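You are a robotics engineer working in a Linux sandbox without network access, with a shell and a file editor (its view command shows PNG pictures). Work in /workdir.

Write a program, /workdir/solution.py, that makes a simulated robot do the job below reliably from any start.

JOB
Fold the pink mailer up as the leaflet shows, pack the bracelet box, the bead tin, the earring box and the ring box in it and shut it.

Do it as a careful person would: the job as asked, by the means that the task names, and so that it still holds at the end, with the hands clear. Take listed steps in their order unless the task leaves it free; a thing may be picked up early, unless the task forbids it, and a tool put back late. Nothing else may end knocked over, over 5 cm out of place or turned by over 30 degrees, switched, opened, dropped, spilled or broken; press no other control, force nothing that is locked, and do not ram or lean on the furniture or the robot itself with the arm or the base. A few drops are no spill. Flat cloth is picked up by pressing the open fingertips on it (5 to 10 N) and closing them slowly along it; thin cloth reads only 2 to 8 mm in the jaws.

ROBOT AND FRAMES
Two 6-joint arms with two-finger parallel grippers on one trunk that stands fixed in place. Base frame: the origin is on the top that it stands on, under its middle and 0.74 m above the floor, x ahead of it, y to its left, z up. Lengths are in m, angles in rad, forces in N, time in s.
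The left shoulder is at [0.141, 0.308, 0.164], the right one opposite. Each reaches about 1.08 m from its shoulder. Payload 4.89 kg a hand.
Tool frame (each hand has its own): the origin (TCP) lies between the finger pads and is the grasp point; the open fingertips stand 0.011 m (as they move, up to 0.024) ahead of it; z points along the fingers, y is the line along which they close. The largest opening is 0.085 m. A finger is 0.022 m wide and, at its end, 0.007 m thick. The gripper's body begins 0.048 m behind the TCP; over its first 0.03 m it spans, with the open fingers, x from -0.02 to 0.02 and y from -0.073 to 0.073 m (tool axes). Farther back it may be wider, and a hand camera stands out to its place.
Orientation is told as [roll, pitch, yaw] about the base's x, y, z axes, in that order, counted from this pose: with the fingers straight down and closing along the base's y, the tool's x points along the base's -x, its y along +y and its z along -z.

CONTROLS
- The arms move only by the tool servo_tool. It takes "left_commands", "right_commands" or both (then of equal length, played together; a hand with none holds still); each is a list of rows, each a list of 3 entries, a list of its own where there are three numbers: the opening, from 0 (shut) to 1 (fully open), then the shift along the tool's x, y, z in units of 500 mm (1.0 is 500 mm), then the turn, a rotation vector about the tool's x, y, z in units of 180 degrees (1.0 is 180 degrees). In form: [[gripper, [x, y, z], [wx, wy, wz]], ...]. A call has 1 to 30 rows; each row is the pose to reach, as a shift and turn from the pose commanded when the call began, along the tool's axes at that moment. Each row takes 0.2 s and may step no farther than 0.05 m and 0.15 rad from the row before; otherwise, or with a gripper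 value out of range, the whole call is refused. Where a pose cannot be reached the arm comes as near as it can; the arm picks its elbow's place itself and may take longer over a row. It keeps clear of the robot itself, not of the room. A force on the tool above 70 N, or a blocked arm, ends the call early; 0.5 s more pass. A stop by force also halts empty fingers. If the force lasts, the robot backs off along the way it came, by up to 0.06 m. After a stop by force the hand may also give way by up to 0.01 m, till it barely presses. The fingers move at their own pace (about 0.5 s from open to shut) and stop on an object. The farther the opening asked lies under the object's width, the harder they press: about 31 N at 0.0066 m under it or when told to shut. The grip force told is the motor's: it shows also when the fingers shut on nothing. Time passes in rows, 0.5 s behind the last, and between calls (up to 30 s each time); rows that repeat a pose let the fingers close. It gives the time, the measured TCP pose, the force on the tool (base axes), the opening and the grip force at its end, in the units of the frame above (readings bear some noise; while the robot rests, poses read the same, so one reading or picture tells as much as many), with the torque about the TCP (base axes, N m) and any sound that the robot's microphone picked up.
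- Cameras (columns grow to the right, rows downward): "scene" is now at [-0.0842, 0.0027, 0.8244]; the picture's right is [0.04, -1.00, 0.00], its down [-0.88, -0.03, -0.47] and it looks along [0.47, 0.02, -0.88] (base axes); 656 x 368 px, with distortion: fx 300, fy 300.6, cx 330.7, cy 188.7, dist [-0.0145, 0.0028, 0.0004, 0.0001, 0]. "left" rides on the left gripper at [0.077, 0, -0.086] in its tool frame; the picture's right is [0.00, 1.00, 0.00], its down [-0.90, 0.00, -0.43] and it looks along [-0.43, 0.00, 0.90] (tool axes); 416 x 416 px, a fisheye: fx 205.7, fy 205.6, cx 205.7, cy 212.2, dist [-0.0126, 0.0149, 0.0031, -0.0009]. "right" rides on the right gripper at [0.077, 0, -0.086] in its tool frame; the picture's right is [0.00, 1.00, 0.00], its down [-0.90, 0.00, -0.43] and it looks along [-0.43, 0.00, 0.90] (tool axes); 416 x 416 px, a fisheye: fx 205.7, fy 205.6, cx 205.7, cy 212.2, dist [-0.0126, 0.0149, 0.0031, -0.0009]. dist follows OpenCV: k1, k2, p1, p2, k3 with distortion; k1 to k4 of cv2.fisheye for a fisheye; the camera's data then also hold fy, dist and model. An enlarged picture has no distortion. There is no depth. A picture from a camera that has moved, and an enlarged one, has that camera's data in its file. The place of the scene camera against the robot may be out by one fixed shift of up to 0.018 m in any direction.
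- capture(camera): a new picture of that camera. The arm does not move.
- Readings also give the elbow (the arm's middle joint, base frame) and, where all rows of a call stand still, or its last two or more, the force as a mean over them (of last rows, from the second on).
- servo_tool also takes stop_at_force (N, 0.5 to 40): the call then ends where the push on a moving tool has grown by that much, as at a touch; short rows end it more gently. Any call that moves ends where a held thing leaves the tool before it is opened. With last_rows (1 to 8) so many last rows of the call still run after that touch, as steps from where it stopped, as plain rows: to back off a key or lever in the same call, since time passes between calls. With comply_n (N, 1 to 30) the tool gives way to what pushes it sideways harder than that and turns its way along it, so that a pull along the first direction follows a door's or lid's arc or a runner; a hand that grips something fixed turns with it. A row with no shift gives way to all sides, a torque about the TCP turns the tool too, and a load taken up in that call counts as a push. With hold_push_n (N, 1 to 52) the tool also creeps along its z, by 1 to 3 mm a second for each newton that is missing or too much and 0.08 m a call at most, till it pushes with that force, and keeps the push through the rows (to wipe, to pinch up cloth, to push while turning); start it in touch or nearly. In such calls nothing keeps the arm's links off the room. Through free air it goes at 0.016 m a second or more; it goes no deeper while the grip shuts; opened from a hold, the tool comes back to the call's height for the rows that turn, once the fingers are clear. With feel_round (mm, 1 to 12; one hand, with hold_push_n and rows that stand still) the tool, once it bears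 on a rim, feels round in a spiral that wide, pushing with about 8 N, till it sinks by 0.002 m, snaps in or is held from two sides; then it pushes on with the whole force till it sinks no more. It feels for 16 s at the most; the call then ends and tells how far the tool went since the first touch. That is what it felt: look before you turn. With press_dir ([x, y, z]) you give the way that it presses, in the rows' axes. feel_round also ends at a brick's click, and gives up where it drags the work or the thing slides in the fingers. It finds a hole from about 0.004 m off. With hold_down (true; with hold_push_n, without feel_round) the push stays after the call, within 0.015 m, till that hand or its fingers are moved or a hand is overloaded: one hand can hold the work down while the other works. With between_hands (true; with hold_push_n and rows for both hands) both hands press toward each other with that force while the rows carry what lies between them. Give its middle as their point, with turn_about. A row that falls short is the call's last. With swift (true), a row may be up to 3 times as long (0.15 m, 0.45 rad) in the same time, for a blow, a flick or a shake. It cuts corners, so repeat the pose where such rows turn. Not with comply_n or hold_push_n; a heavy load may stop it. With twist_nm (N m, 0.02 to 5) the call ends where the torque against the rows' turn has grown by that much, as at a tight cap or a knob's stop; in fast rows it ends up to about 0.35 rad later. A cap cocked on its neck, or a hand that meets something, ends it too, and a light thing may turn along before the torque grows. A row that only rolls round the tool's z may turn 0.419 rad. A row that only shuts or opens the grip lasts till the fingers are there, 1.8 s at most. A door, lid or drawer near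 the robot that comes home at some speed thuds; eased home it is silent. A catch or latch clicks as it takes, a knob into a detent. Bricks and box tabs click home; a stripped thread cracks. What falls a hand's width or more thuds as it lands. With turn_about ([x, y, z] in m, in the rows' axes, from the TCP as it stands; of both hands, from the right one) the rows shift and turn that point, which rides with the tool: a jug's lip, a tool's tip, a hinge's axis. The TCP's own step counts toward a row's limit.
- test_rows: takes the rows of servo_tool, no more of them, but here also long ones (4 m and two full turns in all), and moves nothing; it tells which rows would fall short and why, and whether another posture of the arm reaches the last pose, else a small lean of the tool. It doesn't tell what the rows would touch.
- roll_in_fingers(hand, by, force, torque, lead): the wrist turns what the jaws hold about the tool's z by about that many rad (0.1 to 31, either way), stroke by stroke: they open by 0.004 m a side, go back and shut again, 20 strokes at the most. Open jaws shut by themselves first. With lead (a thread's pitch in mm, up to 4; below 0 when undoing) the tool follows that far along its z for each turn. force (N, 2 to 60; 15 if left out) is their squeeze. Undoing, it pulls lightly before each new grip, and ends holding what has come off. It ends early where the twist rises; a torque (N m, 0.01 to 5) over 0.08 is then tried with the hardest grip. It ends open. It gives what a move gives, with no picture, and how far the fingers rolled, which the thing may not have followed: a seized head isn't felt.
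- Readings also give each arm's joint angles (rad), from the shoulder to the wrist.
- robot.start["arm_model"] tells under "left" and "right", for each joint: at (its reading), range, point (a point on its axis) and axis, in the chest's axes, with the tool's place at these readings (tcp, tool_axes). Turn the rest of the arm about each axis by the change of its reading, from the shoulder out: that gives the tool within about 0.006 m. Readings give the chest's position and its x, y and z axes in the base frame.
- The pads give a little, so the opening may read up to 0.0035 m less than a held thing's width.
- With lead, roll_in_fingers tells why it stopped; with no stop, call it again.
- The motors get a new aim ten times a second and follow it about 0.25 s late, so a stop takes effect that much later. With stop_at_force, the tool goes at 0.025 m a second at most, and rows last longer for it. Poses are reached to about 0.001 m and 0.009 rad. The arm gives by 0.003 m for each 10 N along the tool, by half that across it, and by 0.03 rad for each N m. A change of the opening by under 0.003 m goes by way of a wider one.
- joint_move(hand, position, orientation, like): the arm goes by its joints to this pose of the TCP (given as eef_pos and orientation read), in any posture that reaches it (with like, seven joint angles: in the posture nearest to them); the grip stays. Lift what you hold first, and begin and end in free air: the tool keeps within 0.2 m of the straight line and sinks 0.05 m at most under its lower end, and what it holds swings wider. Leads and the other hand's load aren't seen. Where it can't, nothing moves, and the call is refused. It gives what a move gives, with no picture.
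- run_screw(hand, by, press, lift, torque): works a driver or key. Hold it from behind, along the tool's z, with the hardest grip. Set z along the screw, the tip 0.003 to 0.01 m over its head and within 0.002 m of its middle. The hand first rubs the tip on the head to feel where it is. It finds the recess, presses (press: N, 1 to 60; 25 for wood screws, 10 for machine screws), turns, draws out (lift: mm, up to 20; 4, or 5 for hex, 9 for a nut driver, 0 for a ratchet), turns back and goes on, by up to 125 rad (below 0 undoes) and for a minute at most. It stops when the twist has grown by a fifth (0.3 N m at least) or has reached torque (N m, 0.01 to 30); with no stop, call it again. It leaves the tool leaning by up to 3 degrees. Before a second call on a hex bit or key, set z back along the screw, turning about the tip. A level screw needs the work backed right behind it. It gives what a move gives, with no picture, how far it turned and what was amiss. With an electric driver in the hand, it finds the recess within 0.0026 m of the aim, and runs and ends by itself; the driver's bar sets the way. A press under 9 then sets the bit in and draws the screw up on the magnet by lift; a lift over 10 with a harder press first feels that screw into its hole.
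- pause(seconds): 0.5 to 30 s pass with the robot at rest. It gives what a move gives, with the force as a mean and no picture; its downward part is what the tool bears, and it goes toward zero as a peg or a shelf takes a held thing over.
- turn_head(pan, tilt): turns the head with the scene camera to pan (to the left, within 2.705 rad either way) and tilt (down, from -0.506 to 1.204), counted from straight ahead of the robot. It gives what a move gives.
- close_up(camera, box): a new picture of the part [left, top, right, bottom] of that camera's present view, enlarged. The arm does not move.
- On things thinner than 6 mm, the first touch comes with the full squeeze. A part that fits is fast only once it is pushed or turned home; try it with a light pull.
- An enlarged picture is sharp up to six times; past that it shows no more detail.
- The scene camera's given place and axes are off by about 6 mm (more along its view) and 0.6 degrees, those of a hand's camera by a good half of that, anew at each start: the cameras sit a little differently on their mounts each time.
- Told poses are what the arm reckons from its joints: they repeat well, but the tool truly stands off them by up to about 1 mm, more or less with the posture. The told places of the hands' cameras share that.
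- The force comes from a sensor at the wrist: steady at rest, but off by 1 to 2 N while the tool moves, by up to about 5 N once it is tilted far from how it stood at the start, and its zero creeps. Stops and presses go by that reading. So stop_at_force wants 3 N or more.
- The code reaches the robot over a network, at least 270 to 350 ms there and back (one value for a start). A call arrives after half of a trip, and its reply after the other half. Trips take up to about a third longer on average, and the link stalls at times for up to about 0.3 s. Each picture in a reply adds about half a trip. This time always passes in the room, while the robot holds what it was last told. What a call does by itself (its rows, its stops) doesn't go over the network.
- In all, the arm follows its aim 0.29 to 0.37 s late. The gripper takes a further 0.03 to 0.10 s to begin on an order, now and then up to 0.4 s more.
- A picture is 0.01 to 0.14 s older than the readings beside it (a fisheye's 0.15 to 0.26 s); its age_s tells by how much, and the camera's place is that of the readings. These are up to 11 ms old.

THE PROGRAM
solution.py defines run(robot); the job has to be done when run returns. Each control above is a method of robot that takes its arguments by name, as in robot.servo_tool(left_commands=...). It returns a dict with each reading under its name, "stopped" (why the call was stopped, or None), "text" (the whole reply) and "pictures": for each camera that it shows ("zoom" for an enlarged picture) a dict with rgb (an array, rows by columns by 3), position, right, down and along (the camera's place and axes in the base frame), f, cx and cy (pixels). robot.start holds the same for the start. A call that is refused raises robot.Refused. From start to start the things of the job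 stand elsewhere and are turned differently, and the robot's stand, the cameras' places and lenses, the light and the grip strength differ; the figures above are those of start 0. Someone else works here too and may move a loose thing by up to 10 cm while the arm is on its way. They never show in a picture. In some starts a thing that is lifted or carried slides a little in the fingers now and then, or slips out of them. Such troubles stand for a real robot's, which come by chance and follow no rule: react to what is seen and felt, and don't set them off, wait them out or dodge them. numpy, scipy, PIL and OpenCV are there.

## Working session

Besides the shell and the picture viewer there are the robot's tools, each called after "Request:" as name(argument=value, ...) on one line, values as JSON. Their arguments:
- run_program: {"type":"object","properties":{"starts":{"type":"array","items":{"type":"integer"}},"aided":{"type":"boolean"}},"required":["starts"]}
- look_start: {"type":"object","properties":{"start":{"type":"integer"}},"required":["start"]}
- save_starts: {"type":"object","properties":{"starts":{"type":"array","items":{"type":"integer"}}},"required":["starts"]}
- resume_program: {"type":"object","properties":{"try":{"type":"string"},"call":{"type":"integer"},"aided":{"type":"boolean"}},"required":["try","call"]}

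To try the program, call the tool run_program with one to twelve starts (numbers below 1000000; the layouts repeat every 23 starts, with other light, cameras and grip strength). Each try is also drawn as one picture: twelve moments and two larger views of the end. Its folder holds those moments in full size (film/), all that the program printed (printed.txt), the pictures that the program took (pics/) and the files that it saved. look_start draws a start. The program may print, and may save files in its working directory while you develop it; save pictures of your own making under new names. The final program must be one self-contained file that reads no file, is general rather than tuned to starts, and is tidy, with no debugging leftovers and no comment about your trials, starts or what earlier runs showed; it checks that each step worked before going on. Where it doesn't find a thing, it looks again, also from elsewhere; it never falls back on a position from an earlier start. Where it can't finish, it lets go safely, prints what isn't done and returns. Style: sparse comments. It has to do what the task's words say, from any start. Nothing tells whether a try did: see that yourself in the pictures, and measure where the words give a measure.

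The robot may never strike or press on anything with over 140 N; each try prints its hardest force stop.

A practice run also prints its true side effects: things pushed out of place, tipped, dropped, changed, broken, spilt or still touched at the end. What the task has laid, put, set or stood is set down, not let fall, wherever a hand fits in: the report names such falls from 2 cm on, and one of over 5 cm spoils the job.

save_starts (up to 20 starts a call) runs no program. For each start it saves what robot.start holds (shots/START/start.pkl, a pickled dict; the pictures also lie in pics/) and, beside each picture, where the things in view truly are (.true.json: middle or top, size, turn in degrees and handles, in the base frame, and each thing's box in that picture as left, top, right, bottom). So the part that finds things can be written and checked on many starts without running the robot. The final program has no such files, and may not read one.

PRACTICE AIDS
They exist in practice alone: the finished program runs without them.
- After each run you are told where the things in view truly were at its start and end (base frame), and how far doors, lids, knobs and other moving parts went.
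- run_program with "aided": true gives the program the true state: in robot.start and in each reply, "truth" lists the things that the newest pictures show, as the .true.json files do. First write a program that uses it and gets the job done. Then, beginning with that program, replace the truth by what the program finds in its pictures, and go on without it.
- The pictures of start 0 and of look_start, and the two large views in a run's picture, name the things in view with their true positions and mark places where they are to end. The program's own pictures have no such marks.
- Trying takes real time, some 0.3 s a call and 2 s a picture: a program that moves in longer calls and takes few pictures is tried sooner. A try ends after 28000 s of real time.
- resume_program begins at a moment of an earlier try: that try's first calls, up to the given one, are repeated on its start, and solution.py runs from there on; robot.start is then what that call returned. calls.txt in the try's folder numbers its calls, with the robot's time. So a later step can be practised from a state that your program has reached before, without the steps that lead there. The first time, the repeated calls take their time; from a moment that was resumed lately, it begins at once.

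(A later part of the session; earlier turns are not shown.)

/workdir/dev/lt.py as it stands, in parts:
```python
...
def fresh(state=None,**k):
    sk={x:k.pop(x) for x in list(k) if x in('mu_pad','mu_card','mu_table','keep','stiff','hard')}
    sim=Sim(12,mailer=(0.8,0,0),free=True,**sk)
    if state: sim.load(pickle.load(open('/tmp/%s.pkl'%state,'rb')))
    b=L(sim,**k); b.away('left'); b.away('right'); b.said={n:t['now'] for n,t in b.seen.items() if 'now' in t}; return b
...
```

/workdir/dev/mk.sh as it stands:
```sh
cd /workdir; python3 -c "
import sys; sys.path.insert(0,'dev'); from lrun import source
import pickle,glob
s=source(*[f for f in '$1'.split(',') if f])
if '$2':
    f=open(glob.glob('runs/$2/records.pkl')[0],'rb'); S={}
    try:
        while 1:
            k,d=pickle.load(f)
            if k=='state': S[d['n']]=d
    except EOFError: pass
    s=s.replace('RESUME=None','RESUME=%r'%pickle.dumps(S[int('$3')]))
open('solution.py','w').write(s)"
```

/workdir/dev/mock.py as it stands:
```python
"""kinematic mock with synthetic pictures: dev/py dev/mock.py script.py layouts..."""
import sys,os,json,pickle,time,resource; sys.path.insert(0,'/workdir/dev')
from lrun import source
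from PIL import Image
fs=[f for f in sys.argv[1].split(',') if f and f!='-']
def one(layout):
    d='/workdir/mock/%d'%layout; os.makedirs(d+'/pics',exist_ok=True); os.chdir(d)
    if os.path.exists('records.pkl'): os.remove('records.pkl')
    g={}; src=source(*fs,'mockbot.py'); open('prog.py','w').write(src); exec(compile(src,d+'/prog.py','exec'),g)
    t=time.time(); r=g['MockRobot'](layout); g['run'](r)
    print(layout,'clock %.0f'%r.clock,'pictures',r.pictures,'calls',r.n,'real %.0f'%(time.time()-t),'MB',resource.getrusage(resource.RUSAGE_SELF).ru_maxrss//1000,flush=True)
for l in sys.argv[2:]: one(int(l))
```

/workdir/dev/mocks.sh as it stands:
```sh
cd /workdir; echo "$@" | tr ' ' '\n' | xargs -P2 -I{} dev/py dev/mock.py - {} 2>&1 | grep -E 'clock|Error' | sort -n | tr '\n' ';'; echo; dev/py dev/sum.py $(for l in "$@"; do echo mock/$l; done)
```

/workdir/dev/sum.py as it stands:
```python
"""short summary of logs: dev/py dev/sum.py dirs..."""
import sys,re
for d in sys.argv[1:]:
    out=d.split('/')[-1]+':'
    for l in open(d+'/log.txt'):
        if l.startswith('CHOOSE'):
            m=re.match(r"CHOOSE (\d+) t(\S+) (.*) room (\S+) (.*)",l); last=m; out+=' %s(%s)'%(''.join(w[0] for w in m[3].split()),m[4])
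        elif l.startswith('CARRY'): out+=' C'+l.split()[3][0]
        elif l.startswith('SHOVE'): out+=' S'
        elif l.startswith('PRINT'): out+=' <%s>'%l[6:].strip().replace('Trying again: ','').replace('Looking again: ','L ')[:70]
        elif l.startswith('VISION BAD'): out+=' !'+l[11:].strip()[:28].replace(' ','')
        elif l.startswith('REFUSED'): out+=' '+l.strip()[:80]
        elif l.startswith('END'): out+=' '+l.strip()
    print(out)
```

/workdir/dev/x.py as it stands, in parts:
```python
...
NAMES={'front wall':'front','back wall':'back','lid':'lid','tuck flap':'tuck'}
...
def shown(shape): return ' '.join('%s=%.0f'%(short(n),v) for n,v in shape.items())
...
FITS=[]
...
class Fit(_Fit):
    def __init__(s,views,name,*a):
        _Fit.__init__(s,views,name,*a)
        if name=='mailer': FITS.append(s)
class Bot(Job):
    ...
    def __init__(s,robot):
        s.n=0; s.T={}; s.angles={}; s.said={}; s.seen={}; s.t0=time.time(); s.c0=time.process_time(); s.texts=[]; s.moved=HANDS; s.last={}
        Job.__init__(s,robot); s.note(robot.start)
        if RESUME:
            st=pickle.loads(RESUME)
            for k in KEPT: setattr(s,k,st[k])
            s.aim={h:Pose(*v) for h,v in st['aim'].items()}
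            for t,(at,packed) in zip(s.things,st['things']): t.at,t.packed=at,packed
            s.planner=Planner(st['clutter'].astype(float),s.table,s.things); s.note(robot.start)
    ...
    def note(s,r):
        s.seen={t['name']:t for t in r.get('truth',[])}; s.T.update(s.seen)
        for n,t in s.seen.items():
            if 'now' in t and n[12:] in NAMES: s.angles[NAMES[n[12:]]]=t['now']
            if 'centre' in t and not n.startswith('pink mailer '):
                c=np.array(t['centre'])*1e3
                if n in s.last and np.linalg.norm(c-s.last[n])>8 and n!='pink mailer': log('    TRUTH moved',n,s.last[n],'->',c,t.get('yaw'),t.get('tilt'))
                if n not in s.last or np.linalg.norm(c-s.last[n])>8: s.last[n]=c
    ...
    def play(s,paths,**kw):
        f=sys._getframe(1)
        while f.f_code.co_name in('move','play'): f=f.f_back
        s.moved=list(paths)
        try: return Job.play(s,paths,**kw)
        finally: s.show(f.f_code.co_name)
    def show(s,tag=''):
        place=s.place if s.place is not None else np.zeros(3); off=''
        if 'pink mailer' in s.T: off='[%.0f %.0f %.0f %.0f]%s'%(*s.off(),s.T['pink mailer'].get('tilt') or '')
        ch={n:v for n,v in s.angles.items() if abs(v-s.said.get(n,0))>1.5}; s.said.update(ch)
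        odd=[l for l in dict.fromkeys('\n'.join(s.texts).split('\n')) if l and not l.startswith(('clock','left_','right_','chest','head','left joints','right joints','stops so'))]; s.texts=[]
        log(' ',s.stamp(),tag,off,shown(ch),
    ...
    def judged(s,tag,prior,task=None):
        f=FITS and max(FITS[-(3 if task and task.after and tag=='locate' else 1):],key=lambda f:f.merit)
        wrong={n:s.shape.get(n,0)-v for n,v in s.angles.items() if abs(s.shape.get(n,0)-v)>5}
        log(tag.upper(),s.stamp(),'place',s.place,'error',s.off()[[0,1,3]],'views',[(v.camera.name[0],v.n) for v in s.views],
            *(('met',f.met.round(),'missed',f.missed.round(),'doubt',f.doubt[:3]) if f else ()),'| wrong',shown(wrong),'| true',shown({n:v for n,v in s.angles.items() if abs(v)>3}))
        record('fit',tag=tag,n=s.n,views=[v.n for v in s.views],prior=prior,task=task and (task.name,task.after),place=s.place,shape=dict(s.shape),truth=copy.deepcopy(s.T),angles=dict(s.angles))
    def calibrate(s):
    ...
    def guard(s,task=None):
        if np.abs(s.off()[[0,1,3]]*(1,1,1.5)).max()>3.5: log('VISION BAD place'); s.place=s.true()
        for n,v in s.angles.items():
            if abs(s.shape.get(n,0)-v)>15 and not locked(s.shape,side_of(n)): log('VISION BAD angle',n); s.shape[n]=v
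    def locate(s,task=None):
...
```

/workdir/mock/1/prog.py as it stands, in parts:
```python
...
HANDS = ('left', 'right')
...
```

```bash
cd /workdir; python3 - <<'EOF'
def edit(p,*pairs):
    s=open(p).read()
    for a,b in pairs:
        assert a in s,(p,a)
        s=s.replace(a,b)
    open(p,'w').write(s)
edit('dev/x.py',
("s.moved=HANDS; s.last={}","s.moved=HANDS; s.last={}; s.age={}; s.touched=0"),
("s.angles[NAMES[n[12:]]]=t['now']\n","s.angles[NAMES[n[12:]]]=t['now']; s.age[NAMES[n[12:]]]=s.n\n"),
("        finally: s.show(f.f_code.co_name)\n","        finally:\n            s.show(f.f_code.co_name)\n            if f.f_code.co_name!='travel': s.touched=s.n\n    @property\n    def fresh(s): return {n:v for n,v in s.angles.items() if s.age.get(n,-1)>=s.touched}\n"),
("for n,v in s.angles.items() if abs(s.shape.get(n,0)-v)>5}","for n,v in s.fresh.items() if abs(s.shape.get(n,0)-v)>5}"),
("shown({n:v for n,v in s.angles.items() if abs(v)>3}))","shown({n:v for n,v in s.fresh.items() if abs(v)>3}))"),
("truth=copy.deepcopy(s.T),angles=dict(s.angles))","truth=copy.deepcopy(s.T),angles=dict(s.angles),fresh=s.fresh)"),
("        for n,v in s.angles.items():\n            if abs(s.shape.get(n,0)-v)>15","        for n,v in s.fresh.items():\n            if abs(s.shape.get(n,0)-v)>15"),
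("if name=='mailer': FITS.append(s)","if name=='mailer': FITS[:]=FITS[-3:]+[s]"))
EOF
dev/py dev/mock.py - 12 | tail -1; dev/mk.sh ""; cp -r src bak/src_039; (sleep 600; nice -n 19 bash dev/mocks.sh 0 11 13 14 15 16 17 18 19 20 21 22 > mocks2.log 2>&1) > /dev/null 2>&1 &
sed -i 's/xargs -P2/xargs -P${P:-1}/' dev/mocks.sh
```

```text
12 clock 728 pictures 104 calls 370 real 81 MB 252
```

Request:
run_program(starts=[24,49,74,7,32,56,23,48,73,8,35,60], aided=true)

```text
start 24: the program ran to its end; ended at 1000 s after 449 calls; force stops 0; side effects: none; picture: runs/039_start24/film.png
truly, at the start (base frame, m): pink mailer middle [0.056, 0.175, 0.001], turned -106.0 degrees; bracelet box middle [0.13, -0.206, 0.016], turned 96.0 degrees; pink mailer inside top [0.06, 0.174, 0.002], turned -106.0 degrees; bead tin middle [0.206, -0.196, 0.017], turned 93.0 degrees; earring box middle [0.285, -0.185, 0.017], turned 102.0 degrees; ring box middle [0.364, -0.174, 0.017], turned 94.0 degrees; mailer leaflet middle [0.494, 0.173, 0.133], turned -79.0 degrees; purple beaded t-shirt middle [0.584, -0.201, 0.034], its own corners (two of the hem, then the upper outer ends) [[0.505, -0.209, 0.001], [0.576, -0.197, 0.001], [0.633, -0.298, 0.001], [0.53, -0.125, 0.001]], the middle of its top edge [0.671, -0.225, 0.008], 20% lying open; order tray middle [0.25, -0.19, 0.006], turned 98.0 degrees; pink mailer tuck flap middle [0.301, 0.104, 0.001], turned to -0.0 degrees (shut 90.0, open 0.0); pink mailer left lid wing middle [0.251, 0.223, 0.001], turned to 0.0 degrees (shut 90.0, open 0.0)
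truly, at the end (base frame, m): pink mailer middle [0.197, 0.127, 0.001], turned -116.0 degrees; bracelet box middle [0.212, 0.165, 0.012], turned -26.0 degrees; pink mailer inside top [0.2, 0.125, 0.002], turned -116.0 degrees; bead tin middle [0.183, 0.1, 0.013], turned -84.0 degrees; earring box middle [0.28, -0.047, 0.011], turned -83.0 degrees; ring box middle [0.364, -0.174, 0.017], turned 94.0 degrees; pink mailer left lid wing middle [0.288, 0.169, 0.123], turned to 90.0 degrees (shut 90.0, open 0.0); pink mailer left wall top middle [0.233, 0.202, 0.063], turned to 89.9 degrees (shut 90.0, open 0.0); pink mailer lid middle [0.271, 0.091, 0.11], turned to -32.6 degrees (shut 90.0, open 0.0); pink mailer left inner wall middle [0.232, 0.2, 0.033], turned to 89.7 degrees (shut 90.0, open 0.0); pink mailer left outer wall middle [0.234, 0.204, 0.032], turned to 89.6 degrees (shut 90.0, open 0.0); pink mailer front wall middle [0.146, 0.152, 0.032], turned to 89.8 degrees (shut 90.0, open 0.0); pink mailer back wall middle [0.246, 0.103, 0.032], turned to 91.2 degrees (shut 90.0, open 0.0); pink mailer tuck flap middle [0.293, 0.08, 0.184], turned to 41.1 degrees (shut 90.0, open 0.0); pink mailer right lid wing middle [0.22, 0.03, 0.123], turned to 91.7 degrees (shut 90.0, open 0.0); pink mailer right wall top middle [0.16, 0.052, 0.063], turned to 88.7 degrees (shut 90.0, open 0.0)
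truly, parts that move: pink mailer tuck flap turns from 90 (shut) to 0 (open) degrees: -0 at the start, -1.5 to 84.6 on the way, 41.1 at the end; pink mailer left lid wing turns from 90 (shut) to 0 (open) degrees: 0 at the start, 0 to 169.7 on the way, 90 at the end; pink mailer left back ear turns from 90 (shut) to 0 (open) degrees: 0 at the start, -18.3 to 150.5 on the way, 89.5 at the end; pink mailer back wall turns from 90 (shut) to 0 (open) degrees: -0 at the start, -0 to 145.9 on the way, 91.2 at the end; pink mailer lid turns from 90 (shut) to 0 (open) degrees: -0 at the start, -63.6 to 14.2 on the way, -32.6 at the end; pink mailer left outer wall turns from 90 (shut) to 0 (open) degrees: -0 at the start, -0 to 90.4 on the way, 89.6 at the end; pink mailer left wall top turns from 90 (shut) to 0 (open) degrees: 0 at the start, -0.5 to 102.5 on the way, 89.9 at the end; pink mailer left inner wall turns from 90 (shut) to 0 (open) degrees: 0 at the start, -0.5 to 106.1 on the way, 89.7 at the end
Trying again: the earring box slipped from the fingers
Trying again: a move fell short: out of reach
Trying again: a move fell short: out of reach
Trying again: a move fell short: out of reach
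Trying again: a move fell short: out of reach
FAILED the earring box would not go

start 49: the program ran to its end; ended at 157 s after 62 calls; force stops 0; side effects: none; picture: runs/039_start49/film.png
truly, at the start (base frame, m): pink mailer middle [0.041, 0.151, 0.001], turned -83.0 degrees; bracelet box middle [0.276, -0.382, 0.016], turned -165.0 degrees; pink mailer inside top [0.045, 0.152, 0.002], turned -83.0 degrees; bead tin middle [0.254, -0.309, 0.017], turned -168.0 degrees; earring box middle [0.23, -0.232, 0.017], turned -159.0 degrees; ring box middle [0.207, -0.156, 0.017], turned -167.0 degrees; mailer leaflet middle [0.496, 0.154, 0.133], turned -90.0 degrees; purple beaded t-shirt middle [0.584, -0.201, 0.034], its own corners (two of the hem, then the upper outer ends) [[0.505, -0.209, 0.001], [0.576, -0.197, 0.001], [0.633, -0.298, 0.001], [0.53, -0.125, 0.001]], the middle of its top edge [0.671, -0.225, 0.008], 20% lying open; pink mailer right lid wing middle [0.225, 0.071, 0.001], turned to 0.0 degrees (shut 90.0, open 0.0); order tray middle [0.241, -0.266, 0.006], turned -163.0 degrees; pink mailer tuck flap middle [0.294, 0.181, 0.001], turned to -0.0 degrees (shut 90.0, open 0.0); pink mailer lid middle [0.212, 0.171, 0.001], turned to -0.0 degrees (shut 90.0, open 0.0)
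truly, at the end (base frame, m): pink mailer middle [0.035, 0.202, 0.001], turned -83.0 degrees; bracelet box middle [0.276, -0.382, 0.016], turned -165.0 degrees; pink mailer inside top [0.039, 0.202, 0.002], turned -83.0 degrees; bead tin middle [0.254, -0.309, 0.017], turned -168.0 degrees; earring box middle [0.23, -0.232, 0.017], turned -159.0 degrees; ring box middle [0.207, -0.156, 0.017], turned -167.0 degrees; pink mailer back wall middle [0.121, 0.212, 0.001], turned to -0.0 degrees (shut 90.0, open 0.0); pink mailer right back ear middle [0.132, 0.104, 0.001], turned to -0.0 degrees (shut 90.0, open 0.0); pink mailer lid middle [0.206, 0.222, 0.001], turned to 0.0 degrees (shut 90.0, open 0.0); pink mailer right outer wall middle [0.048, 0.086, 0.001], turned to -0.0 degrees (shut 90.0, open 0.0); pink mailer right lid wing middle [0.219, 0.122, 0.001], turned to 0.0 degrees (shut 90.0, open 0.0); pink mailer left back ear middle [0.107, 0.319, 0.001], turned to 0.0 degrees (shut 90.0, open 0.0); pink mailer right wall top middle [0.052, 0.052, 0.001], turned to 0.0 degrees (shut 90.0, open 0.0); pink mailer left lid wing middle [0.196, 0.322, 0.001], turned to 0.0 degrees (shut 90.0, open 0.0); pink mailer left outer wall middle [0.021, 0.318, 0.001], turned to 0.0 degrees (shut 90.0, open 0.0); pink mailer front wall middle [-0.051, 0.192, 0.001], turned to -0.0 degrees (shut 90.0, open 0.0)
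truly, parts that move: pink mailer right lid wing turns from 90 (shut) to 0 (open) degrees: 0 at the start, 0 to 0 on the way, 0 at the end; pink mailer tuck flap turns from 90 (shut) to 0 (open) degrees: -0 at the start, -0 to -0 on the way, -0 at the end; pink mailer lid turns from 90 (shut) to 0 (open) degrees: -0 at the start, -0 to -0 on the way, 0 at the end; pink mailer back wall turns from 90 (shut) to 0 (open) degrees: -0 at the start, -0 to -0 on the way, -0 at the end; pink mailer left lid wing turns from 90 (shut) to 0 (open) degrees: 0 at the start, 0 to 0 on the way, 0 at the end; pink mailer right back ear turns from 90 (shut) to 0 (open) degrees: 0 at the start, 0 to 0 on the way, -0 at the end; pink mailer left back ear turns from 90 (shut) to 0 (open) degrees: 0 at the start, 0 to 0 on the way, 0 at the end; pink mailer right outer wall turns from 90 (shut) to 0 (open) degrees: -0 at the start, -0 to -0 on the way, -0 at the end
Trying again: a move fell short: out of reach
Trying again: a move fell short: out of reach
Trying again: a move fell short: out of reach
Trying again: a move fell short: out of reach
Trying again: a move fell short: out of reach
FAILED the front wall would not go

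start 74: the program ran to its end; ended at 1171 s after 502 calls; force stops 1, the hardest at 70 N; side effects: none; picture: runs/039_start74/film.png
truly, at the start (base frame, m): pink mailer middle [0.096, 0.15, 0.001], turned -95.0 degrees; bracelet box middle [0.308, -0.281, 0.016], turned -89.0 degrees; pink mailer inside top [0.1, 0.15, 0.002], turned -95.0 degrees; bead tin middle [0.232, -0.285, 0.017], turned -92.0 degrees; earring box middle [0.152, -0.288, 0.017], turned -83.0 degrees; ring box middle [0.072, -0.292, 0.017], turned -91.0 degrees; mailer leaflet middle [0.49, 0.128, 0.133], turned -101.0 degrees; purple beaded t-shirt middle [0.584, -0.201, 0.034], its own corners (two of the hem, then the upper outer ends) [[0.505, -0.209, 0.001], [0.576, -0.197, 0.001], [0.633, -0.298, 0.001], [0.53, -0.125, 0.001]], the middle of its top edge [0.671, -0.225, 0.008], 20% lying open; pink mailer right lid wing middle [0.261, 0.035, 0.001], turned to 0.0 degrees (shut 90.0, open 0.0); pink mailer tuck flap middle [0.351, 0.129, 0.001], turned to -0.0 degrees (shut 90.0, open 0.0); pink mailer lid middle [0.269, 0.136, 0.001], turned to -0.0 degrees (shut 90.0, open 0.0)
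truly, at the end (base frame, m): pink mailer middle [0.226, 0.191, 0.001], turned -81.0 degrees; pink mailer inside top [0.23, 0.191, 0.002], turned -81.0 degrees; pink mailer left wall top middle [0.214, 0.274, 0.063], turned to 87.5 degrees (shut 90.0, open 0.0); teal beaded t-shirt middle [0.576, 0.501, 0.034], its own corners (two of the hem, then the upper outer ends) [[0.655, 0.509, 0.001], [0.584, 0.497, 0.001], [0.527, 0.599, 0.001], [0.63, 0.426, 0.001]], the middle of its top edge [0.489, 0.525, 0.008], 20% lying open; pink mailer left lid wing middle [0.215, 0.267, 0.038], turned to 89.9 degrees (shut 90.0, open 0.0); pink mailer left outer wall middle [0.214, 0.276, 0.032], turned to 89.6 degrees (shut 90.0, open 0.0); pink mailer left inner wall middle [0.214, 0.271, 0.033], turned to 91.8 degrees (shut 90.0, open 0.0); pink mailer lid middle [0.227, 0.191, 0.061], turned to 91.6 degrees (shut 90.0, open 0.0); pink mailer back wall middle [0.282, 0.199, 0.032], turned to 90.1 degrees (shut 90.0, open 0.0); mailer leaflet middle [0.495, 0.128, 0.133], turned -101.0 degrees; order tray middle [0.186, -0.287, 0.006], turned -87.0 degrees
truly, parts that move: pink mailer right lid wing turns from 90 (shut) to 0 (open) degrees: 0 at the start, 0 to 172 on the way, 91.6 at the end; pink mailer tuck flap turns from 90 (shut) to 0 (open) degrees: -0 at the start, -1.4 to 109.6 on the way, 87.9 at the end; pink mailer lid turns from 90 (shut) to 0 (open) degrees: -0 at the start, -64.7 to 91.6 on the way, 91.6 at the end; pink mailer left back ear turns from 90 (shut) to 0 (open) degrees: 0 at the start, -23 to 152 on the way, 89.5 at the end; pink mailer left lid wing turns from 90 (shut) to 0 (open) degrees: 0 at the start, 0 to 170 on the way, 89.9 at the end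; pink mailer back wall turns from 90 (shut) to 0 (open) degrees: -0 at the start, -0 to 147.4 on the way, 90.1 at the end; pink mailer left outer wall turns from 90 (shut) to 0 (open) degrees: -0 at the start, -0 to 90.4 on the way, 89.6 at the end; pink mailer left wall top turns from 90 (shut) to 0 (open) degrees: 0 at the start, -0.1 to 95.6 on the way, 87.5 at the end
Trying again: a move fell short: stopped in row 5 (right hand): the force on the tool passed its limit at 70 N (the readings are from after the stop); the commanded pose is now the measured one
Trying again: the bead tin slipped from the fingers
The mailer is folded, packed and shut.

start 7: the program ran to its end; ended at 720 s after 264 calls; force stops 1, the hardest at 70 N; side effects: none; picture: runs/039_start7/film.png
truly, at the start (base frame, m): pink mailer middle [0.043, 0.153, 0.001], turned -78.0 degrees; bracelet box middle [0.212, -0.079, 0.016], turned 18.0 degrees; pink mailer inside top [0.047, 0.154, 0.002], turned -78.0 degrees; bead tin middle [0.238, -0.151, 0.017], turned 15.0 degrees; earring box middle [0.265, -0.227, 0.017], turned 24.0 degrees; ring box middle [0.292, -0.302, 0.017], turned 16.0 degrees; mailer leaflet middle [0.459, 0.148, 0.133], turned -91.0 degrees; purple beaded t-shirt middle [0.584, -0.201, 0.034], its own corners (two of the hem, then the upper outer ends) [[0.505, -0.209, 0.001], [0.576, -0.197, 0.001], [0.633, -0.299, 0.001], [0.529, -0.125, 0.001]], the middle of its top edge [0.671, -0.225, 0.008], 20% lying open; pink mailer tuck flap middle [0.293, 0.205, 0.001], turned to -0.0 degrees (shut 90.0, open 0.0); pink mailer right lid wing middle [0.234, 0.09, 0.001], turned to 0.0 degrees (shut 90.0, open 0.0)
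truly, at the end (base frame, m): pink mailer middle [0.083, 0.176, 0.005], turned -120.0 degrees; bracelet box middle [0.225, -0.093, 0.016], turned 34.0 degrees; pink mailer inside top [0.086, 0.174, 0.006], turned -120.0 degrees; bead tin middle [0.238, -0.151, 0.017], turned 15.0 degrees; earring box middle [0.265, -0.227, 0.017], turned 24.0 degrees; ring box middle [0.292, -0.302, 0.017], turned 16.0 degrees; teal beaded t-shirt middle [0.576, 0.501, 0.034], its own corners (two of the hem, then the upper outer ends) [[0.655, 0.509, 0.001], [0.584, 0.497, 0.001], [0.527, 0.599, 0.001], [0.631, 0.425, 0.001]], the middle of its top edge [0.489, 0.525, 0.008], 20% lying open; mailer leaflet middle [0.461, 0.147, 0.133], turned -90.0 degrees; pink mailer left lid wing middle [0.274, 0.181, 0.035], turned to 1.1 degrees (shut 90.0, open 0.0); pink mailer left inner wall middle [0.175, 0.334, 0.005], turned to 0.2 degrees (shut 90.0, open 0.0)
truly, parts that move: pink mailer tuck flap turns from 90 (shut) to 0 (open) degrees: -0 at the start, -104.2 to 7 on the way, -51.2 at the end; pink mailer right lid wing turns from 90 (shut) to 0 (open) degrees: 0 at the start, -20.4 to 3.4 on the way, -1.2 at the end; pink mailer back wall turns from 90 (shut) to 0 (open) degrees: -0 at the start, -0.3 to 60.7 on the way, 4.2 at the end; pink mailer lid turns from 90 (shut) to 0 (open) degrees: -0 at the start, -0 to 152.6 on the way, 29.7 at the end; pink mailer right back ear turns from 90 (shut) to 0 (open) degrees: 0 at the start, 0 to 1.7 on the way, 0.9 at the end; pink mailer left lid wing turns from 90 (shut) to 0 (open) degrees: 0 at the start, -20.3 to 13.7 on the way, 1.1 at the end; pink mailer left back ear turns from 90 (shut) to 0 (open) degrees: 0 at the start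, 0 to 1.9 on the way, 1 at the end; pink mailer right outer wall turns from 90 (shut) to 0 (open) degrees: -0 at the start, -0 to 0.4 on the way, 0.2 at the end
Trying again: a move fell short: stopped in row 3 (left hand): the force on the tool passed its limit at 70 N (the readings are from after the stop); the commanded pose is now the measured one
Looking again: the mailer has moved
FAILED the back wall would not go

start 32: the program ran to its end; ended at 385 s after 145 calls; force stops 0; side effects: none; picture: runs/039_start32/film.png
truly, at the start (base frame, m): pink mailer middle [0.045, 0.18, 0.001], turned -87.0 degrees; bracelet box middle [0.199, -0.238, 0.016], turned 41.0 degrees; pink mailer inside top [0.049, 0.18, 0.002], turned -87.0 degrees; bead tin middle [0.252, -0.294, 0.017], turned 38.0 degrees; earring box middle [0.307, -0.352, 0.017], turned 47.0 degrees; ring box middle [0.362, -0.41, 0.017], turned 39.0 degrees; mailer leaflet middle [0.482, 0.166, 0.133], turned -99.0 degrees; purple beaded t-shirt middle [0.584, -0.201, 0.034], its own corners (two of the hem, then the upper outer ends) [[0.505, -0.209, 0.001], [0.576, -0.197, 0.001], [0.633, -0.298, 0.001], [0.53, -0.125, 0.001]], the middle of its top edge [0.671, -0.225, 0.008], 20% lying open; pink mailer right lid wing middle [0.224, 0.088, 0.001], turned to 0.0 degrees (shut 90.0, open 0.0); pink mailer tuck flap middle [0.3, 0.193, 0.001], turned to -0.0 degrees (shut 90.0, open 0.0); order tray middle [0.283, -0.327, 0.006], turned 43.0 degrees; pink mailer lid middle [0.218, 0.189, 0.001], turned to -0.0 degrees (shut 90.0, open 0.0)
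truly, at the end (base frame, m): pink mailer middle [0.184, 0.157, 0.001], turned -76.0 degrees; bracelet box middle [0.199, -0.238, 0.016], turned 41.0 degrees; pink mailer inside top [0.188, 0.158, 0.002], turned -76.0 degrees; bead tin middle [0.252, -0.294, 0.017], turned 38.0 degrees; earring box middle [0.307, -0.352, 0.017], turned 47.0 degrees; ring box middle [0.362, -0.41, 0.017], turned 39.0 degrees; order tray middle [0.283, -0.327, 0.006], turned 43.0 degrees
truly, parts that move: pink mailer right lid wing turns from 90 (shut) to 0 (open) degrees: 0 at the start, 0 to 0.1 on the way, 0.1 at the end; pink mailer tuck flap turns from 90 (shut) to 0 (open) degrees: -0 at the start, -1.3 to 4.9 on the way, -1.1 at the end; pink mailer lid turns from 90 (shut) to 0 (open) degrees: -0 at the start, -65.1 to 13.9 on the way, -33.2 at the end; pink mailer back wall turns from 90 (shut) to 0 (open) degrees: -0 at the start, -0 to 148.1 on the way, 77.5 at the end; pink mailer right back ear turns from 90 (shut) to 0 (open) degrees: 0 at the start, -24.8 to 0 on the way, -10.7 at the end; pink mailer left lid wing turns from 90 (shut) to 0 (open) degrees: 0 at the start, 0 to 0.1 on the way, 0.1 at the end; pink mailer left back ear turns from 90 (shut) to 0 (open) degrees: 0 at the start, -24.8 to 0.1 on the way, -10.7 at the end; pink mailer right outer wall turns from 90 (shut) to 0 (open) degrees: -0 at the start, -0 to 0.4 on the way, 0.4 at the end
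Trying again: no free way for the left arm
Trying again: no free way for the left arm
Trying again: no free way for the left arm
Trying again: no free way for the left arm
Trying again: no free way for the left arm
FAILED the right back ear, right front ear, left back ear, left front ear would not go

start 56: the program ran to its end; ended at 763 s after 316 calls; force stops 0; side effects: order box left side is still touched; order box left inner is still touched; picture: runs/039_start56/film.png
truly, at the start (base frame, m): pink mailer middle [0.045, 0.178, 0.001], turned -72.0 degrees; bracelet box middle [0.187, -0.261, 0.016], turned 106.0 degrees; pink mailer inside top [0.049, 0.179, 0.002], turned -72.0 degrees; bead tin middle [0.26, -0.237, 0.017], turned 103.0 degrees; earring box middle [0.336, -0.211, 0.017], turned 112.0 degrees; ring box middle [0.412, -0.186, 0.017], turned 104.0 degrees; mailer leaflet middle [0.454, 0.167, 0.133], turned -84.0 degrees; purple beaded t-shirt middle [0.584, -0.201, 0.034], its own corners (two of the hem, then the upper outer ends) [[0.505, -0.209, 0.001], [0.576, -0.197, 0.001], [0.633, -0.299, 0.001], [0.529, -0.125, 0.001]], the middle of its top edge [0.671, -0.225, 0.008], 20% lying open; pink mailer tuck flap middle [0.289, 0.255, 0.001], turned to -0.0 degrees (shut 90.0, open 0.0); pink mailer right lid wing middle [0.242, 0.134, 0.001], turned to 0.0 degrees (shut 90.0, open 0.0)
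truly, at the end (base frame, m): pink mailer middle [0.385, 0.375, 0.275], turned -72.0 degrees; bracelet box middle [0.187, -0.261, 0.016], turned 106.0 degrees; bead tin middle [0.26, -0.237, 0.017], turned 103.0 degrees; earring box middle [0.336, -0.211, 0.017], turned 112.0 degrees; ring box middle [0.412, -0.186, 0.017], turned 104.0 degrees; pink mailer left front ear middle [0.37, 0.421, 0.359], turned to 89.3 degrees (shut 90.0, open 0.0); pink mailer left inner wall middle [0.402, 0.425, 0.333], turned to 105.4 degrees (shut 90.0, open 0.0); pink mailer left outer wall middle [0.387, 0.443, 0.337], turned to 88.9 degrees (shut 90.0, open 0.0); pink mailer front wall middle [0.377, 0.338, 0.331], turned to 81.2 degrees (shut 90.0, open 0.0); pink mailer back wall middle [0.443, 0.407, 0.254], turned to 79.6 degrees (shut 90.0, open 0.0); pink mailer left lid wing middle [0.496, 0.508, 0.317], turned to 0.9 degrees (shut 90.0, open 0.0); pink mailer lid middle [0.522, 0.425, 0.266], turned to -36.4 degrees (shut 90.0, open 0.0); pink mailer right outer wall middle [0.428, 0.282, 0.229], turned to 33.4 degrees (shut 90.0, open 0.0); pink mailer right wall top middle [0.451, 0.257, 0.225], turned to -0.1 degrees (shut 90.0, open 0.0); pink mailer tuck flap middle [0.599, 0.453, 0.261], turned to 0.1 degrees (shut 90.0, open 0.0); pink mailer right lid wing middle [0.549, 0.343, 0.214], turned to -1.4 degrees (shut 90.0, open 0.0)
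truly, parts that move: pink mailer tuck flap turns from 90 (shut) to 0 (open) degrees: -0 at the start, -1.2 to 5.3 on the way, 0.1 at the end; pink mailer right lid wing turns from 90 (shut) to 0 (open) degrees: 0 at the start, -1.4 to 0.1 on the way, -1.4 at the end; pink mailer back wall turns from 90 (shut) to 0 (open) degrees: -0 at the start, -0.1 to 147.1 on the way, 79.6 at the end; pink mailer lid turns from 90 (shut) to 0 (open) degrees: -0 at the start, -63.4 to 14 on the way, -36.4 at the end; pink mailer right back ear turns from 90 (shut) to 0 (open) degrees: 0 at the start, -22.1 to 145.7 on the way, 81.6 at the end; pink mailer left lid wing turns from 90 (shut) to 0 (open) degrees: 0 at the start, 0 to 0.9 on the way, 0.9 at the end; pink mailer left back ear turns from 90 (shut) to 0 (open) degrees: 0 at the start, -22.1 to 146.7 on the way, 89.2 at the end; pink mailer right outer wall turns from 90 (shut) to 0 (open) degrees: -0 at the start, -0 to 87.1 on the way, 33.4 at the end
Trying again: found no place for the left inner wall
Trying again: found no place for the left inner wall
Trying again: found no place for the left inner wall
Trying again: found no place for the left inner wall
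FAILED the left inner wall, right inner wall would not go

start 23: the program ran to its end; ended at 996 s after 434 calls; force stops 0; side effects: none; picture: runs/039_start23/film.png
truly, at the start (base frame, m): pink mailer middle [0.221, -0.152, 0.001], turned 120.0 degrees; bracelet box middle [0.246, 0.276, 0.016], turned -80.0 degrees; pink mailer inside top [0.217, -0.154, 0.002], turned 120.0 degrees; bead tin middle [0.17, 0.26, 0.017], turned -83.0 degrees; earring box middle [0.092, 0.244, 0.017], turned -74.0 degrees; ring box middle [0.014, 0.227, 0.017], turned -82.0 degrees; pink mailer right front ear middle [0.24, -0.016, 0.001], turned to -0.0 degrees (shut 90.0, open 0.0); pink mailer front wall middle [0.295, -0.109, 0.001], turned to 0.0 degrees (shut 90.0, open 0.0); pink mailer right outer wall middle [0.162, -0.051, 0.001], turned to -0.0 degrees (shut 90.0, open 0.0); pink mailer right wall top middle [0.145, -0.022, 0.001], turned to 0.0 degrees (shut 90.0, open 0.0); pink mailer left front ear middle [0.349, -0.203, 0.001], turned to -0.0 degrees (shut 90.0, open 0.0); pink mailer right inner wall middle [0.128, 0.006, 0.001], turned to 0.0 degrees (shut 90.0, open 0.0); pink mailer left outer wall middle [0.28, -0.253, 0.001], turned to -0.0 degrees (shut 90.0, open 0.0)
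truly, at the end (base frame, m): pink mailer inside top [0.278, -0.155, 0.002], turned -81.0 degrees; pink mailer right wall top middle [0.287, -0.238, 0.063], turned to 91.7 degrees (shut 90.0, open 0.0); pink mailer right lid wing middle [0.287, -0.231, 0.038], turned to 91.4 degrees (shut 90.0, open 0.0); pink mailer right outer wall middle [0.287, -0.24, 0.032], turned to 89.6 degrees (shut 90.0, open 0.0); pink mailer right inner wall middle [0.287, -0.235, 0.032], turned to 87.7 degrees (shut 90.0, open 0.0); pink mailer lid middle [0.275, -0.155, 0.061], turned to 92.5 degrees (shut 90.0, open 0.0); pink mailer back wall middle [0.329, -0.146, 0.032], turned to 89.5 degrees (shut 90.0, open 0.0)
truly, parts that move: pink mailer right front ear turns from 90 (shut) to 0 (open) degrees: -0 at the start, -23.5 to 148 on the way, 89.5 at the end; pink mailer front wall turns from 90 (shut) to 0 (open) degrees: 0 at the start, 0 to 147.6 on the way, 90.9 at the end; pink mailer right outer wall turns from 90 (shut) to 0 (open) degrees: -0 at the start, -0 to 90.4 on the way, 89.6 at the end; pink mailer right wall top turns from 90 (shut) to 0 (open) degrees: 0 at the start, 0 to 101.4 on the way, 91.7 at the end; pink mailer left front ear turns from 90 (shut) to 0 (open) degrees: -0 at the start, -23.5 to 147 on the way, 89.5 at the end; pink mailer right inner wall turns from 90 (shut) to 0 (open) degrees: 0 at the start, 0 to 107.6 on the way, 87.7 at the end; pink mailer left outer wall turns from 90 (shut) to 0 (open) degrees: -0 at the start, -0.2 to 90.4 on the way, 89.6 at the end; pink mailer left wall top turns from 90 (shut) to 0 (open) degrees: 0 at the start, -0.2 to 96 on the way, 87.2 at the end
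The mailer is folded, packed and shut.

start 48: the program ran to its end; ended at 640 s after 275 calls; force stops 1, the hardest at 70 N; side effects: none; picture: runs/039_start48/film.png
truly, at the start (base frame, m): pink mailer middle [0.246, -0.152, 0.001], turned 81.0 degrees; bracelet box middle [0.286, 0.389, 0.016], turned -20.0 degrees; pink mailer inside top [0.242, -0.151, 0.002], turned 81.0 degrees; bead tin middle [0.262, 0.316, 0.017], turned -23.0 degrees; earring box middle [0.237, 0.24, 0.017], turned -14.0 degrees; ring box middle [0.212, 0.164, 0.017], turned -22.0 degrees; pink mailer right front ear middle [0.347, -0.058, 0.001], turned to -0.0 degrees (shut 90.0, open 0.0); pink mailer right inner wall middle [0.274, 0.029, 0.001], turned to 0.0 degrees (shut 90.0, open 0.0); pink mailer right wall top middle [0.269, -0.003, 0.001], turned to 0.0 degrees (shut 90.0, open 0.0); pink mailer right outer wall middle [0.264, -0.036, 0.001], turned to -0.0 degrees (shut 90.0, open 0.0); pink mailer front wall middle [0.331, -0.165, 0.001], turned to 0.0 degrees (shut 90.0, open 0.0); pink mailer right back ear middle [0.178, -0.032, 0.001], turned to 0.0 degrees (shut 90.0, open 0.0); order tray middle [0.248, 0.273, 0.006], turned -18.0 degrees; pink mailer back wall middle [0.16, -0.138, 0.001], turned to -0.0 degrees (shut 90.0, open 0.0); pink mailer left front ear middle [0.313, -0.272, 0.001], turned to -0.0 degrees (shut 90.0, open 0.0); pink mailer right lid wing middle [0.089, -0.025, 0.001], turned to 0.0 degrees (shut 90.0, open 0.0)
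truly, at the end (base frame, m): pink mailer middle [0.271, -0.175, 0.001], turned -68.0 degrees; bracelet box middle [0.286, 0.389, 0.016], turned -20.0 degrees; pink mailer inside top [0.275, -0.174, 0.002], turned -68.0 degrees; bead tin middle [0.262, 0.316, 0.017], turned -23.0 degrees; earring box middle [0.237, 0.24, 0.017], turned -14.0 degrees; ring box middle [0.212, 0.164, 0.017], turned -22.0 degrees; pink mailer right lid wing middle [0.423, -0.224, 0.091], turned to -0.0 degrees (shut 90.0, open 0.0); pink mailer right inner wall middle [0.339, -0.345, 0.001], turned to -0.0 degrees (shut 90.0, open 0.0); pink mailer right back ear middle [0.341, -0.236, 0.037], turned to 91.6 degrees (shut 90.0, open 0.0); pink mailer right front ear middle [0.268, -0.268, 0.035], turned to 86.8 degrees (shut 90.0, open 0.0); pink mailer tuck flap middle [0.445, -0.106, 0.141], turned to 9.0 degrees (shut 90.0, open 0.0); pink mailer right wall top middle [0.326, -0.315, 0.001], turned to -0.1 degrees (shut 90.0, open 0.0); pink mailer lid middle [0.385, -0.13, 0.091], turned to -35.8 degrees (shut 90.0, open 0.0); pink mailer right outer wall middle [0.314, -0.284, 0.001], turned to 0.2 degrees (shut 90.0, open 0.0); order tray middle [0.248, 0.273, 0.006], turned -18.0 degrees; pink mailer back wall middle [0.333, -0.151, 0.03], turned to 70.4 degrees (shut 90.0, open 0.0)
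truly, parts that move: pink mailer right front ear turns from 90 (shut) to 0 (open) degrees: -0 at the start, -20.6 to 146.2 on the way, 86.8 at the end; pink mailer right inner wall turns from 90 (shut) to 0 (open) degrees: 0 at the start, 0 to 0 on the way, -0 at the end; pink mailer right wall top turns from 90 (shut) to 0 (open) degrees: 0 at the start, -0.1 to 0 on the way, -0.1 at the end; pink mailer right outer wall turns from 90 (shut) to 0 (open) degrees: -0 at the start, -0 to 0.2 on the way, 0.2 at the end; pink mailer front wall turns from 90 (shut) to 0 (open) degrees: 0 at the start, 0 to 146.6 on the way, 79.1 at the end; pink mailer right back ear turns from 90 (shut) to 0 (open) degrees: 0 at the start, -20.9 to 154.1 on the way, 91.6 at the end; pink mailer back wall turns from 90 (shut) to 0 (open) degrees: -0 at the start, -0 to 146.7 on the way, 70.4 at the end; pink mailer left front ear turns from 90 (shut) to 0 (open) degrees: -0 at the start, -20.6 to 142.6 on the way, 84.4 at the end
Trying again: a move fell short: stopped in row 3 (left hand): the force on the tool passed its limit at 70 N (the readings are from after the stop); the commanded pose is now the measured one
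Trying again: a move fell short: out of reach
Trying again: a move fell short: out of reach
Trying again: a move fell short: out of reach
Trying again: a move fell short: out of reach
Trying again: a move fell short: out of reach
FAILED the left back ear would not go

start 73: the program ran to its end; ended at 478 s after 215 calls; force stops 1, the hardest at 70 N; side effects: none; picture: runs/039_start73/film.png
truly, at the start (base frame, m): pink mailer middle [0.216, -0.151, 0.001], turned 66.0 degrees; bracelet box middle [0.246, 0.231, 0.016], turned -100.0 degrees; pink mailer inside top [0.212, -0.149, 0.002], turned 66.0 degrees; bead tin middle [0.17, 0.242, 0.017], turned -103.0 degrees; earring box middle [0.09, 0.253, 0.017], turned -94.0 degrees; ring box middle [0.011, 0.264, 0.017], turned -102.0 degrees; pink mailer right front ear middle [0.338, -0.087, 0.001], turned to -0.0 degrees (shut 90.0, open 0.0); pink mailer right inner wall middle [0.29, 0.016, 0.001], turned to 0.0 degrees (shut 90.0, open 0.0); pink mailer right wall top middle [0.277, -0.014, 0.001], turned to 0.0 degrees (shut 90.0, open 0.0); pink mailer right outer wall middle [0.263, -0.044, 0.001], turned to -0.0 degrees (shut 90.0, open 0.0); pink mailer front wall middle [0.295, -0.186, 0.001], turned to 0.0 degrees (shut 90.0, open 0.0); pink mailer right back ear middle [0.182, -0.017, 0.001], turned to 0.0 degrees (shut 90.0, open 0.0)
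truly, at the end (base frame, m): pink mailer middle [0.281, -0.18, 0.001], turned -71.0 degrees; bracelet box middle [0.246, 0.231, 0.016], turned -100.0 degrees; pink mailer inside top [0.284, -0.178, 0.002], turned -71.0 degrees; bead tin middle [0.17, 0.242, 0.017], turned -103.0 degrees; earring box middle [0.09, 0.253, 0.017], turned -94.0 degrees; ring box middle [0.011, 0.264, 0.017], turned -102.0 degrees; pink mailer right lid wing middle [0.444, -0.229, 0.083], turned to 0.1 degrees (shut 90.0, open 0.0); pink mailer right back ear middle [0.357, -0.243, 0.039], turned to 86.9 degrees (shut 90.0, open 0.0); pink mailer right inner wall middle [0.341, -0.352, 0.002], turned to -0.0 degrees (shut 90.0, open 0.0); pink mailer right front ear middle [0.273, -0.271, 0.035], turned to 87.9 degrees (shut 90.0, open 0.0); pink mailer right wall top middle [0.33, -0.321, 0.002], turned to 0.1 degrees (shut 90.0, open 0.0); pink mailer right outer wall middle [0.319, -0.29, 0.001], turned to 0.6 degrees (shut 90.0, open 0.0); pink mailer tuck flap middle [0.476, -0.111, 0.126], turned to 0.5 degrees (shut 90.0, open 0.0); pink mailer lid middle [0.41, -0.134, 0.082], turned to -24.5 degrees (shut 90.0, open 0.0); pink mailer back wall middle [0.35, -0.155, 0.027], turned to 56.6 degrees (shut 90.0, open 0.0); pink mailer front wall middle [0.222, -0.2, 0.031], turned to 79.2 degrees (shut 90.0, open 0.0)
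truly, parts that move: pink mailer right front ear turns from 90 (shut) to 0 (open) degrees: -0 at the start, -22.7 to 148 on the way, 87.9 at the end; pink mailer right inner wall turns from 90 (shut) to 0 (open) degrees: 0 at the start, -0.1 to 0 on the way, -0 at the end; pink mailer right wall top turns from 90 (shut) to 0 (open) degrees: 0 at the start, -0.1 to 0.1 on the way, 0.1 at the end; pink mailer right outer wall turns from 90 (shut) to 0 (open) degrees: -0 at the start, -0 to 0.7 on the way, 0.6 at the end; pink mailer front wall turns from 90 (shut) to 0 (open) degrees: 0 at the start, 0 to 147.4 on the way, 79.2 at the end; pink mailer right back ear turns from 90 (shut) to 0 (open) degrees: 0 at the start, -10.7 to 146.6 on the way, 86.9 at the end; pink mailer back wall turns from 90 (shut) to 0 (open) degrees: -0 at the start, -0 to 142 on the way, 56.6 at the end; pink mailer right lid wing turns from 90 (shut) to 0 (open) degrees: 0 at the start, 0 to 0.1 on the way, 0.1 at the end
Trying again: a move fell short: stopped in row 9 (right hand): the force on the tool passed its limit at 70 N (the readings are from after the stop); the commanded pose is now the measured one
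Trying again: a move fell short: out of reach
Trying again: a move fell short: out of reach
Trying again: a move fell short: out of reach
Trying again: a move fell short: out of reach
Trying again: a move fell short: out of reach
FAILED the left back ear would not go

start 8: the program ran to its end; ended at 1100 s after 492 calls; force stops 1, the hardest at 70 N; side effects: none; picture: runs/039_start8/film.png
truly, at the start (base frame, m): pink mailer middle [0.234, -0.122, 0.001], turned 89.0 degrees; bracelet box middle [0.261, 0.361, 0.016], turned -18.0 degrees; pink mailer inside top [0.23, -0.122, 0.002], turned 89.0 degrees; bead tin middle [0.24, 0.287, 0.018], turned -21.0 degrees; earring box middle [0.217, 0.21, 0.018], turned -12.0 degrees; ring box middle [0.195, 0.134, 0.018], turned -20.0 degrees; pink mailer right front ear middle [0.321, -0.015, 0.001], turned to -0.0 degrees (shut 90.0, open 0.0); pink mailer front wall middle [0.321, -0.123, 0.001], turned to -0.0 degrees (shut 90.0, open 0.0); pink mailer right outer wall middle [0.236, -0.005, 0.001], turned to 0.1 degrees (shut 90.0, open 0.0); pink mailer right wall top middle [0.236, 0.028, 0.001], turned to -0.1 degrees (shut 90.0, open 0.0); pink mailer right inner wall middle [0.236, 0.061, 0.001], turned to -0.1 degrees (shut 90.0, open 0.0); pink mailer left front ear middle [0.318, -0.231, 0.001], turned to -0.0 degrees (shut 90.0, open 0.0); order tray middle [0.227, 0.244, 0.007], turned -16.0 degrees; pink mailer right back ear middle [0.15, -0.013, 0.001], turned to 0.0 degrees (shut 90.0, open 0.0); pink mailer left outer wall middle [0.233, -0.239, 0.001], turned to -0.0 degrees (shut 90.0, open 0.0); pink mailer back wall middle [0.147, -0.121, 0.001], turned to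 0.0 degrees (shut 90.0, open 0.0)
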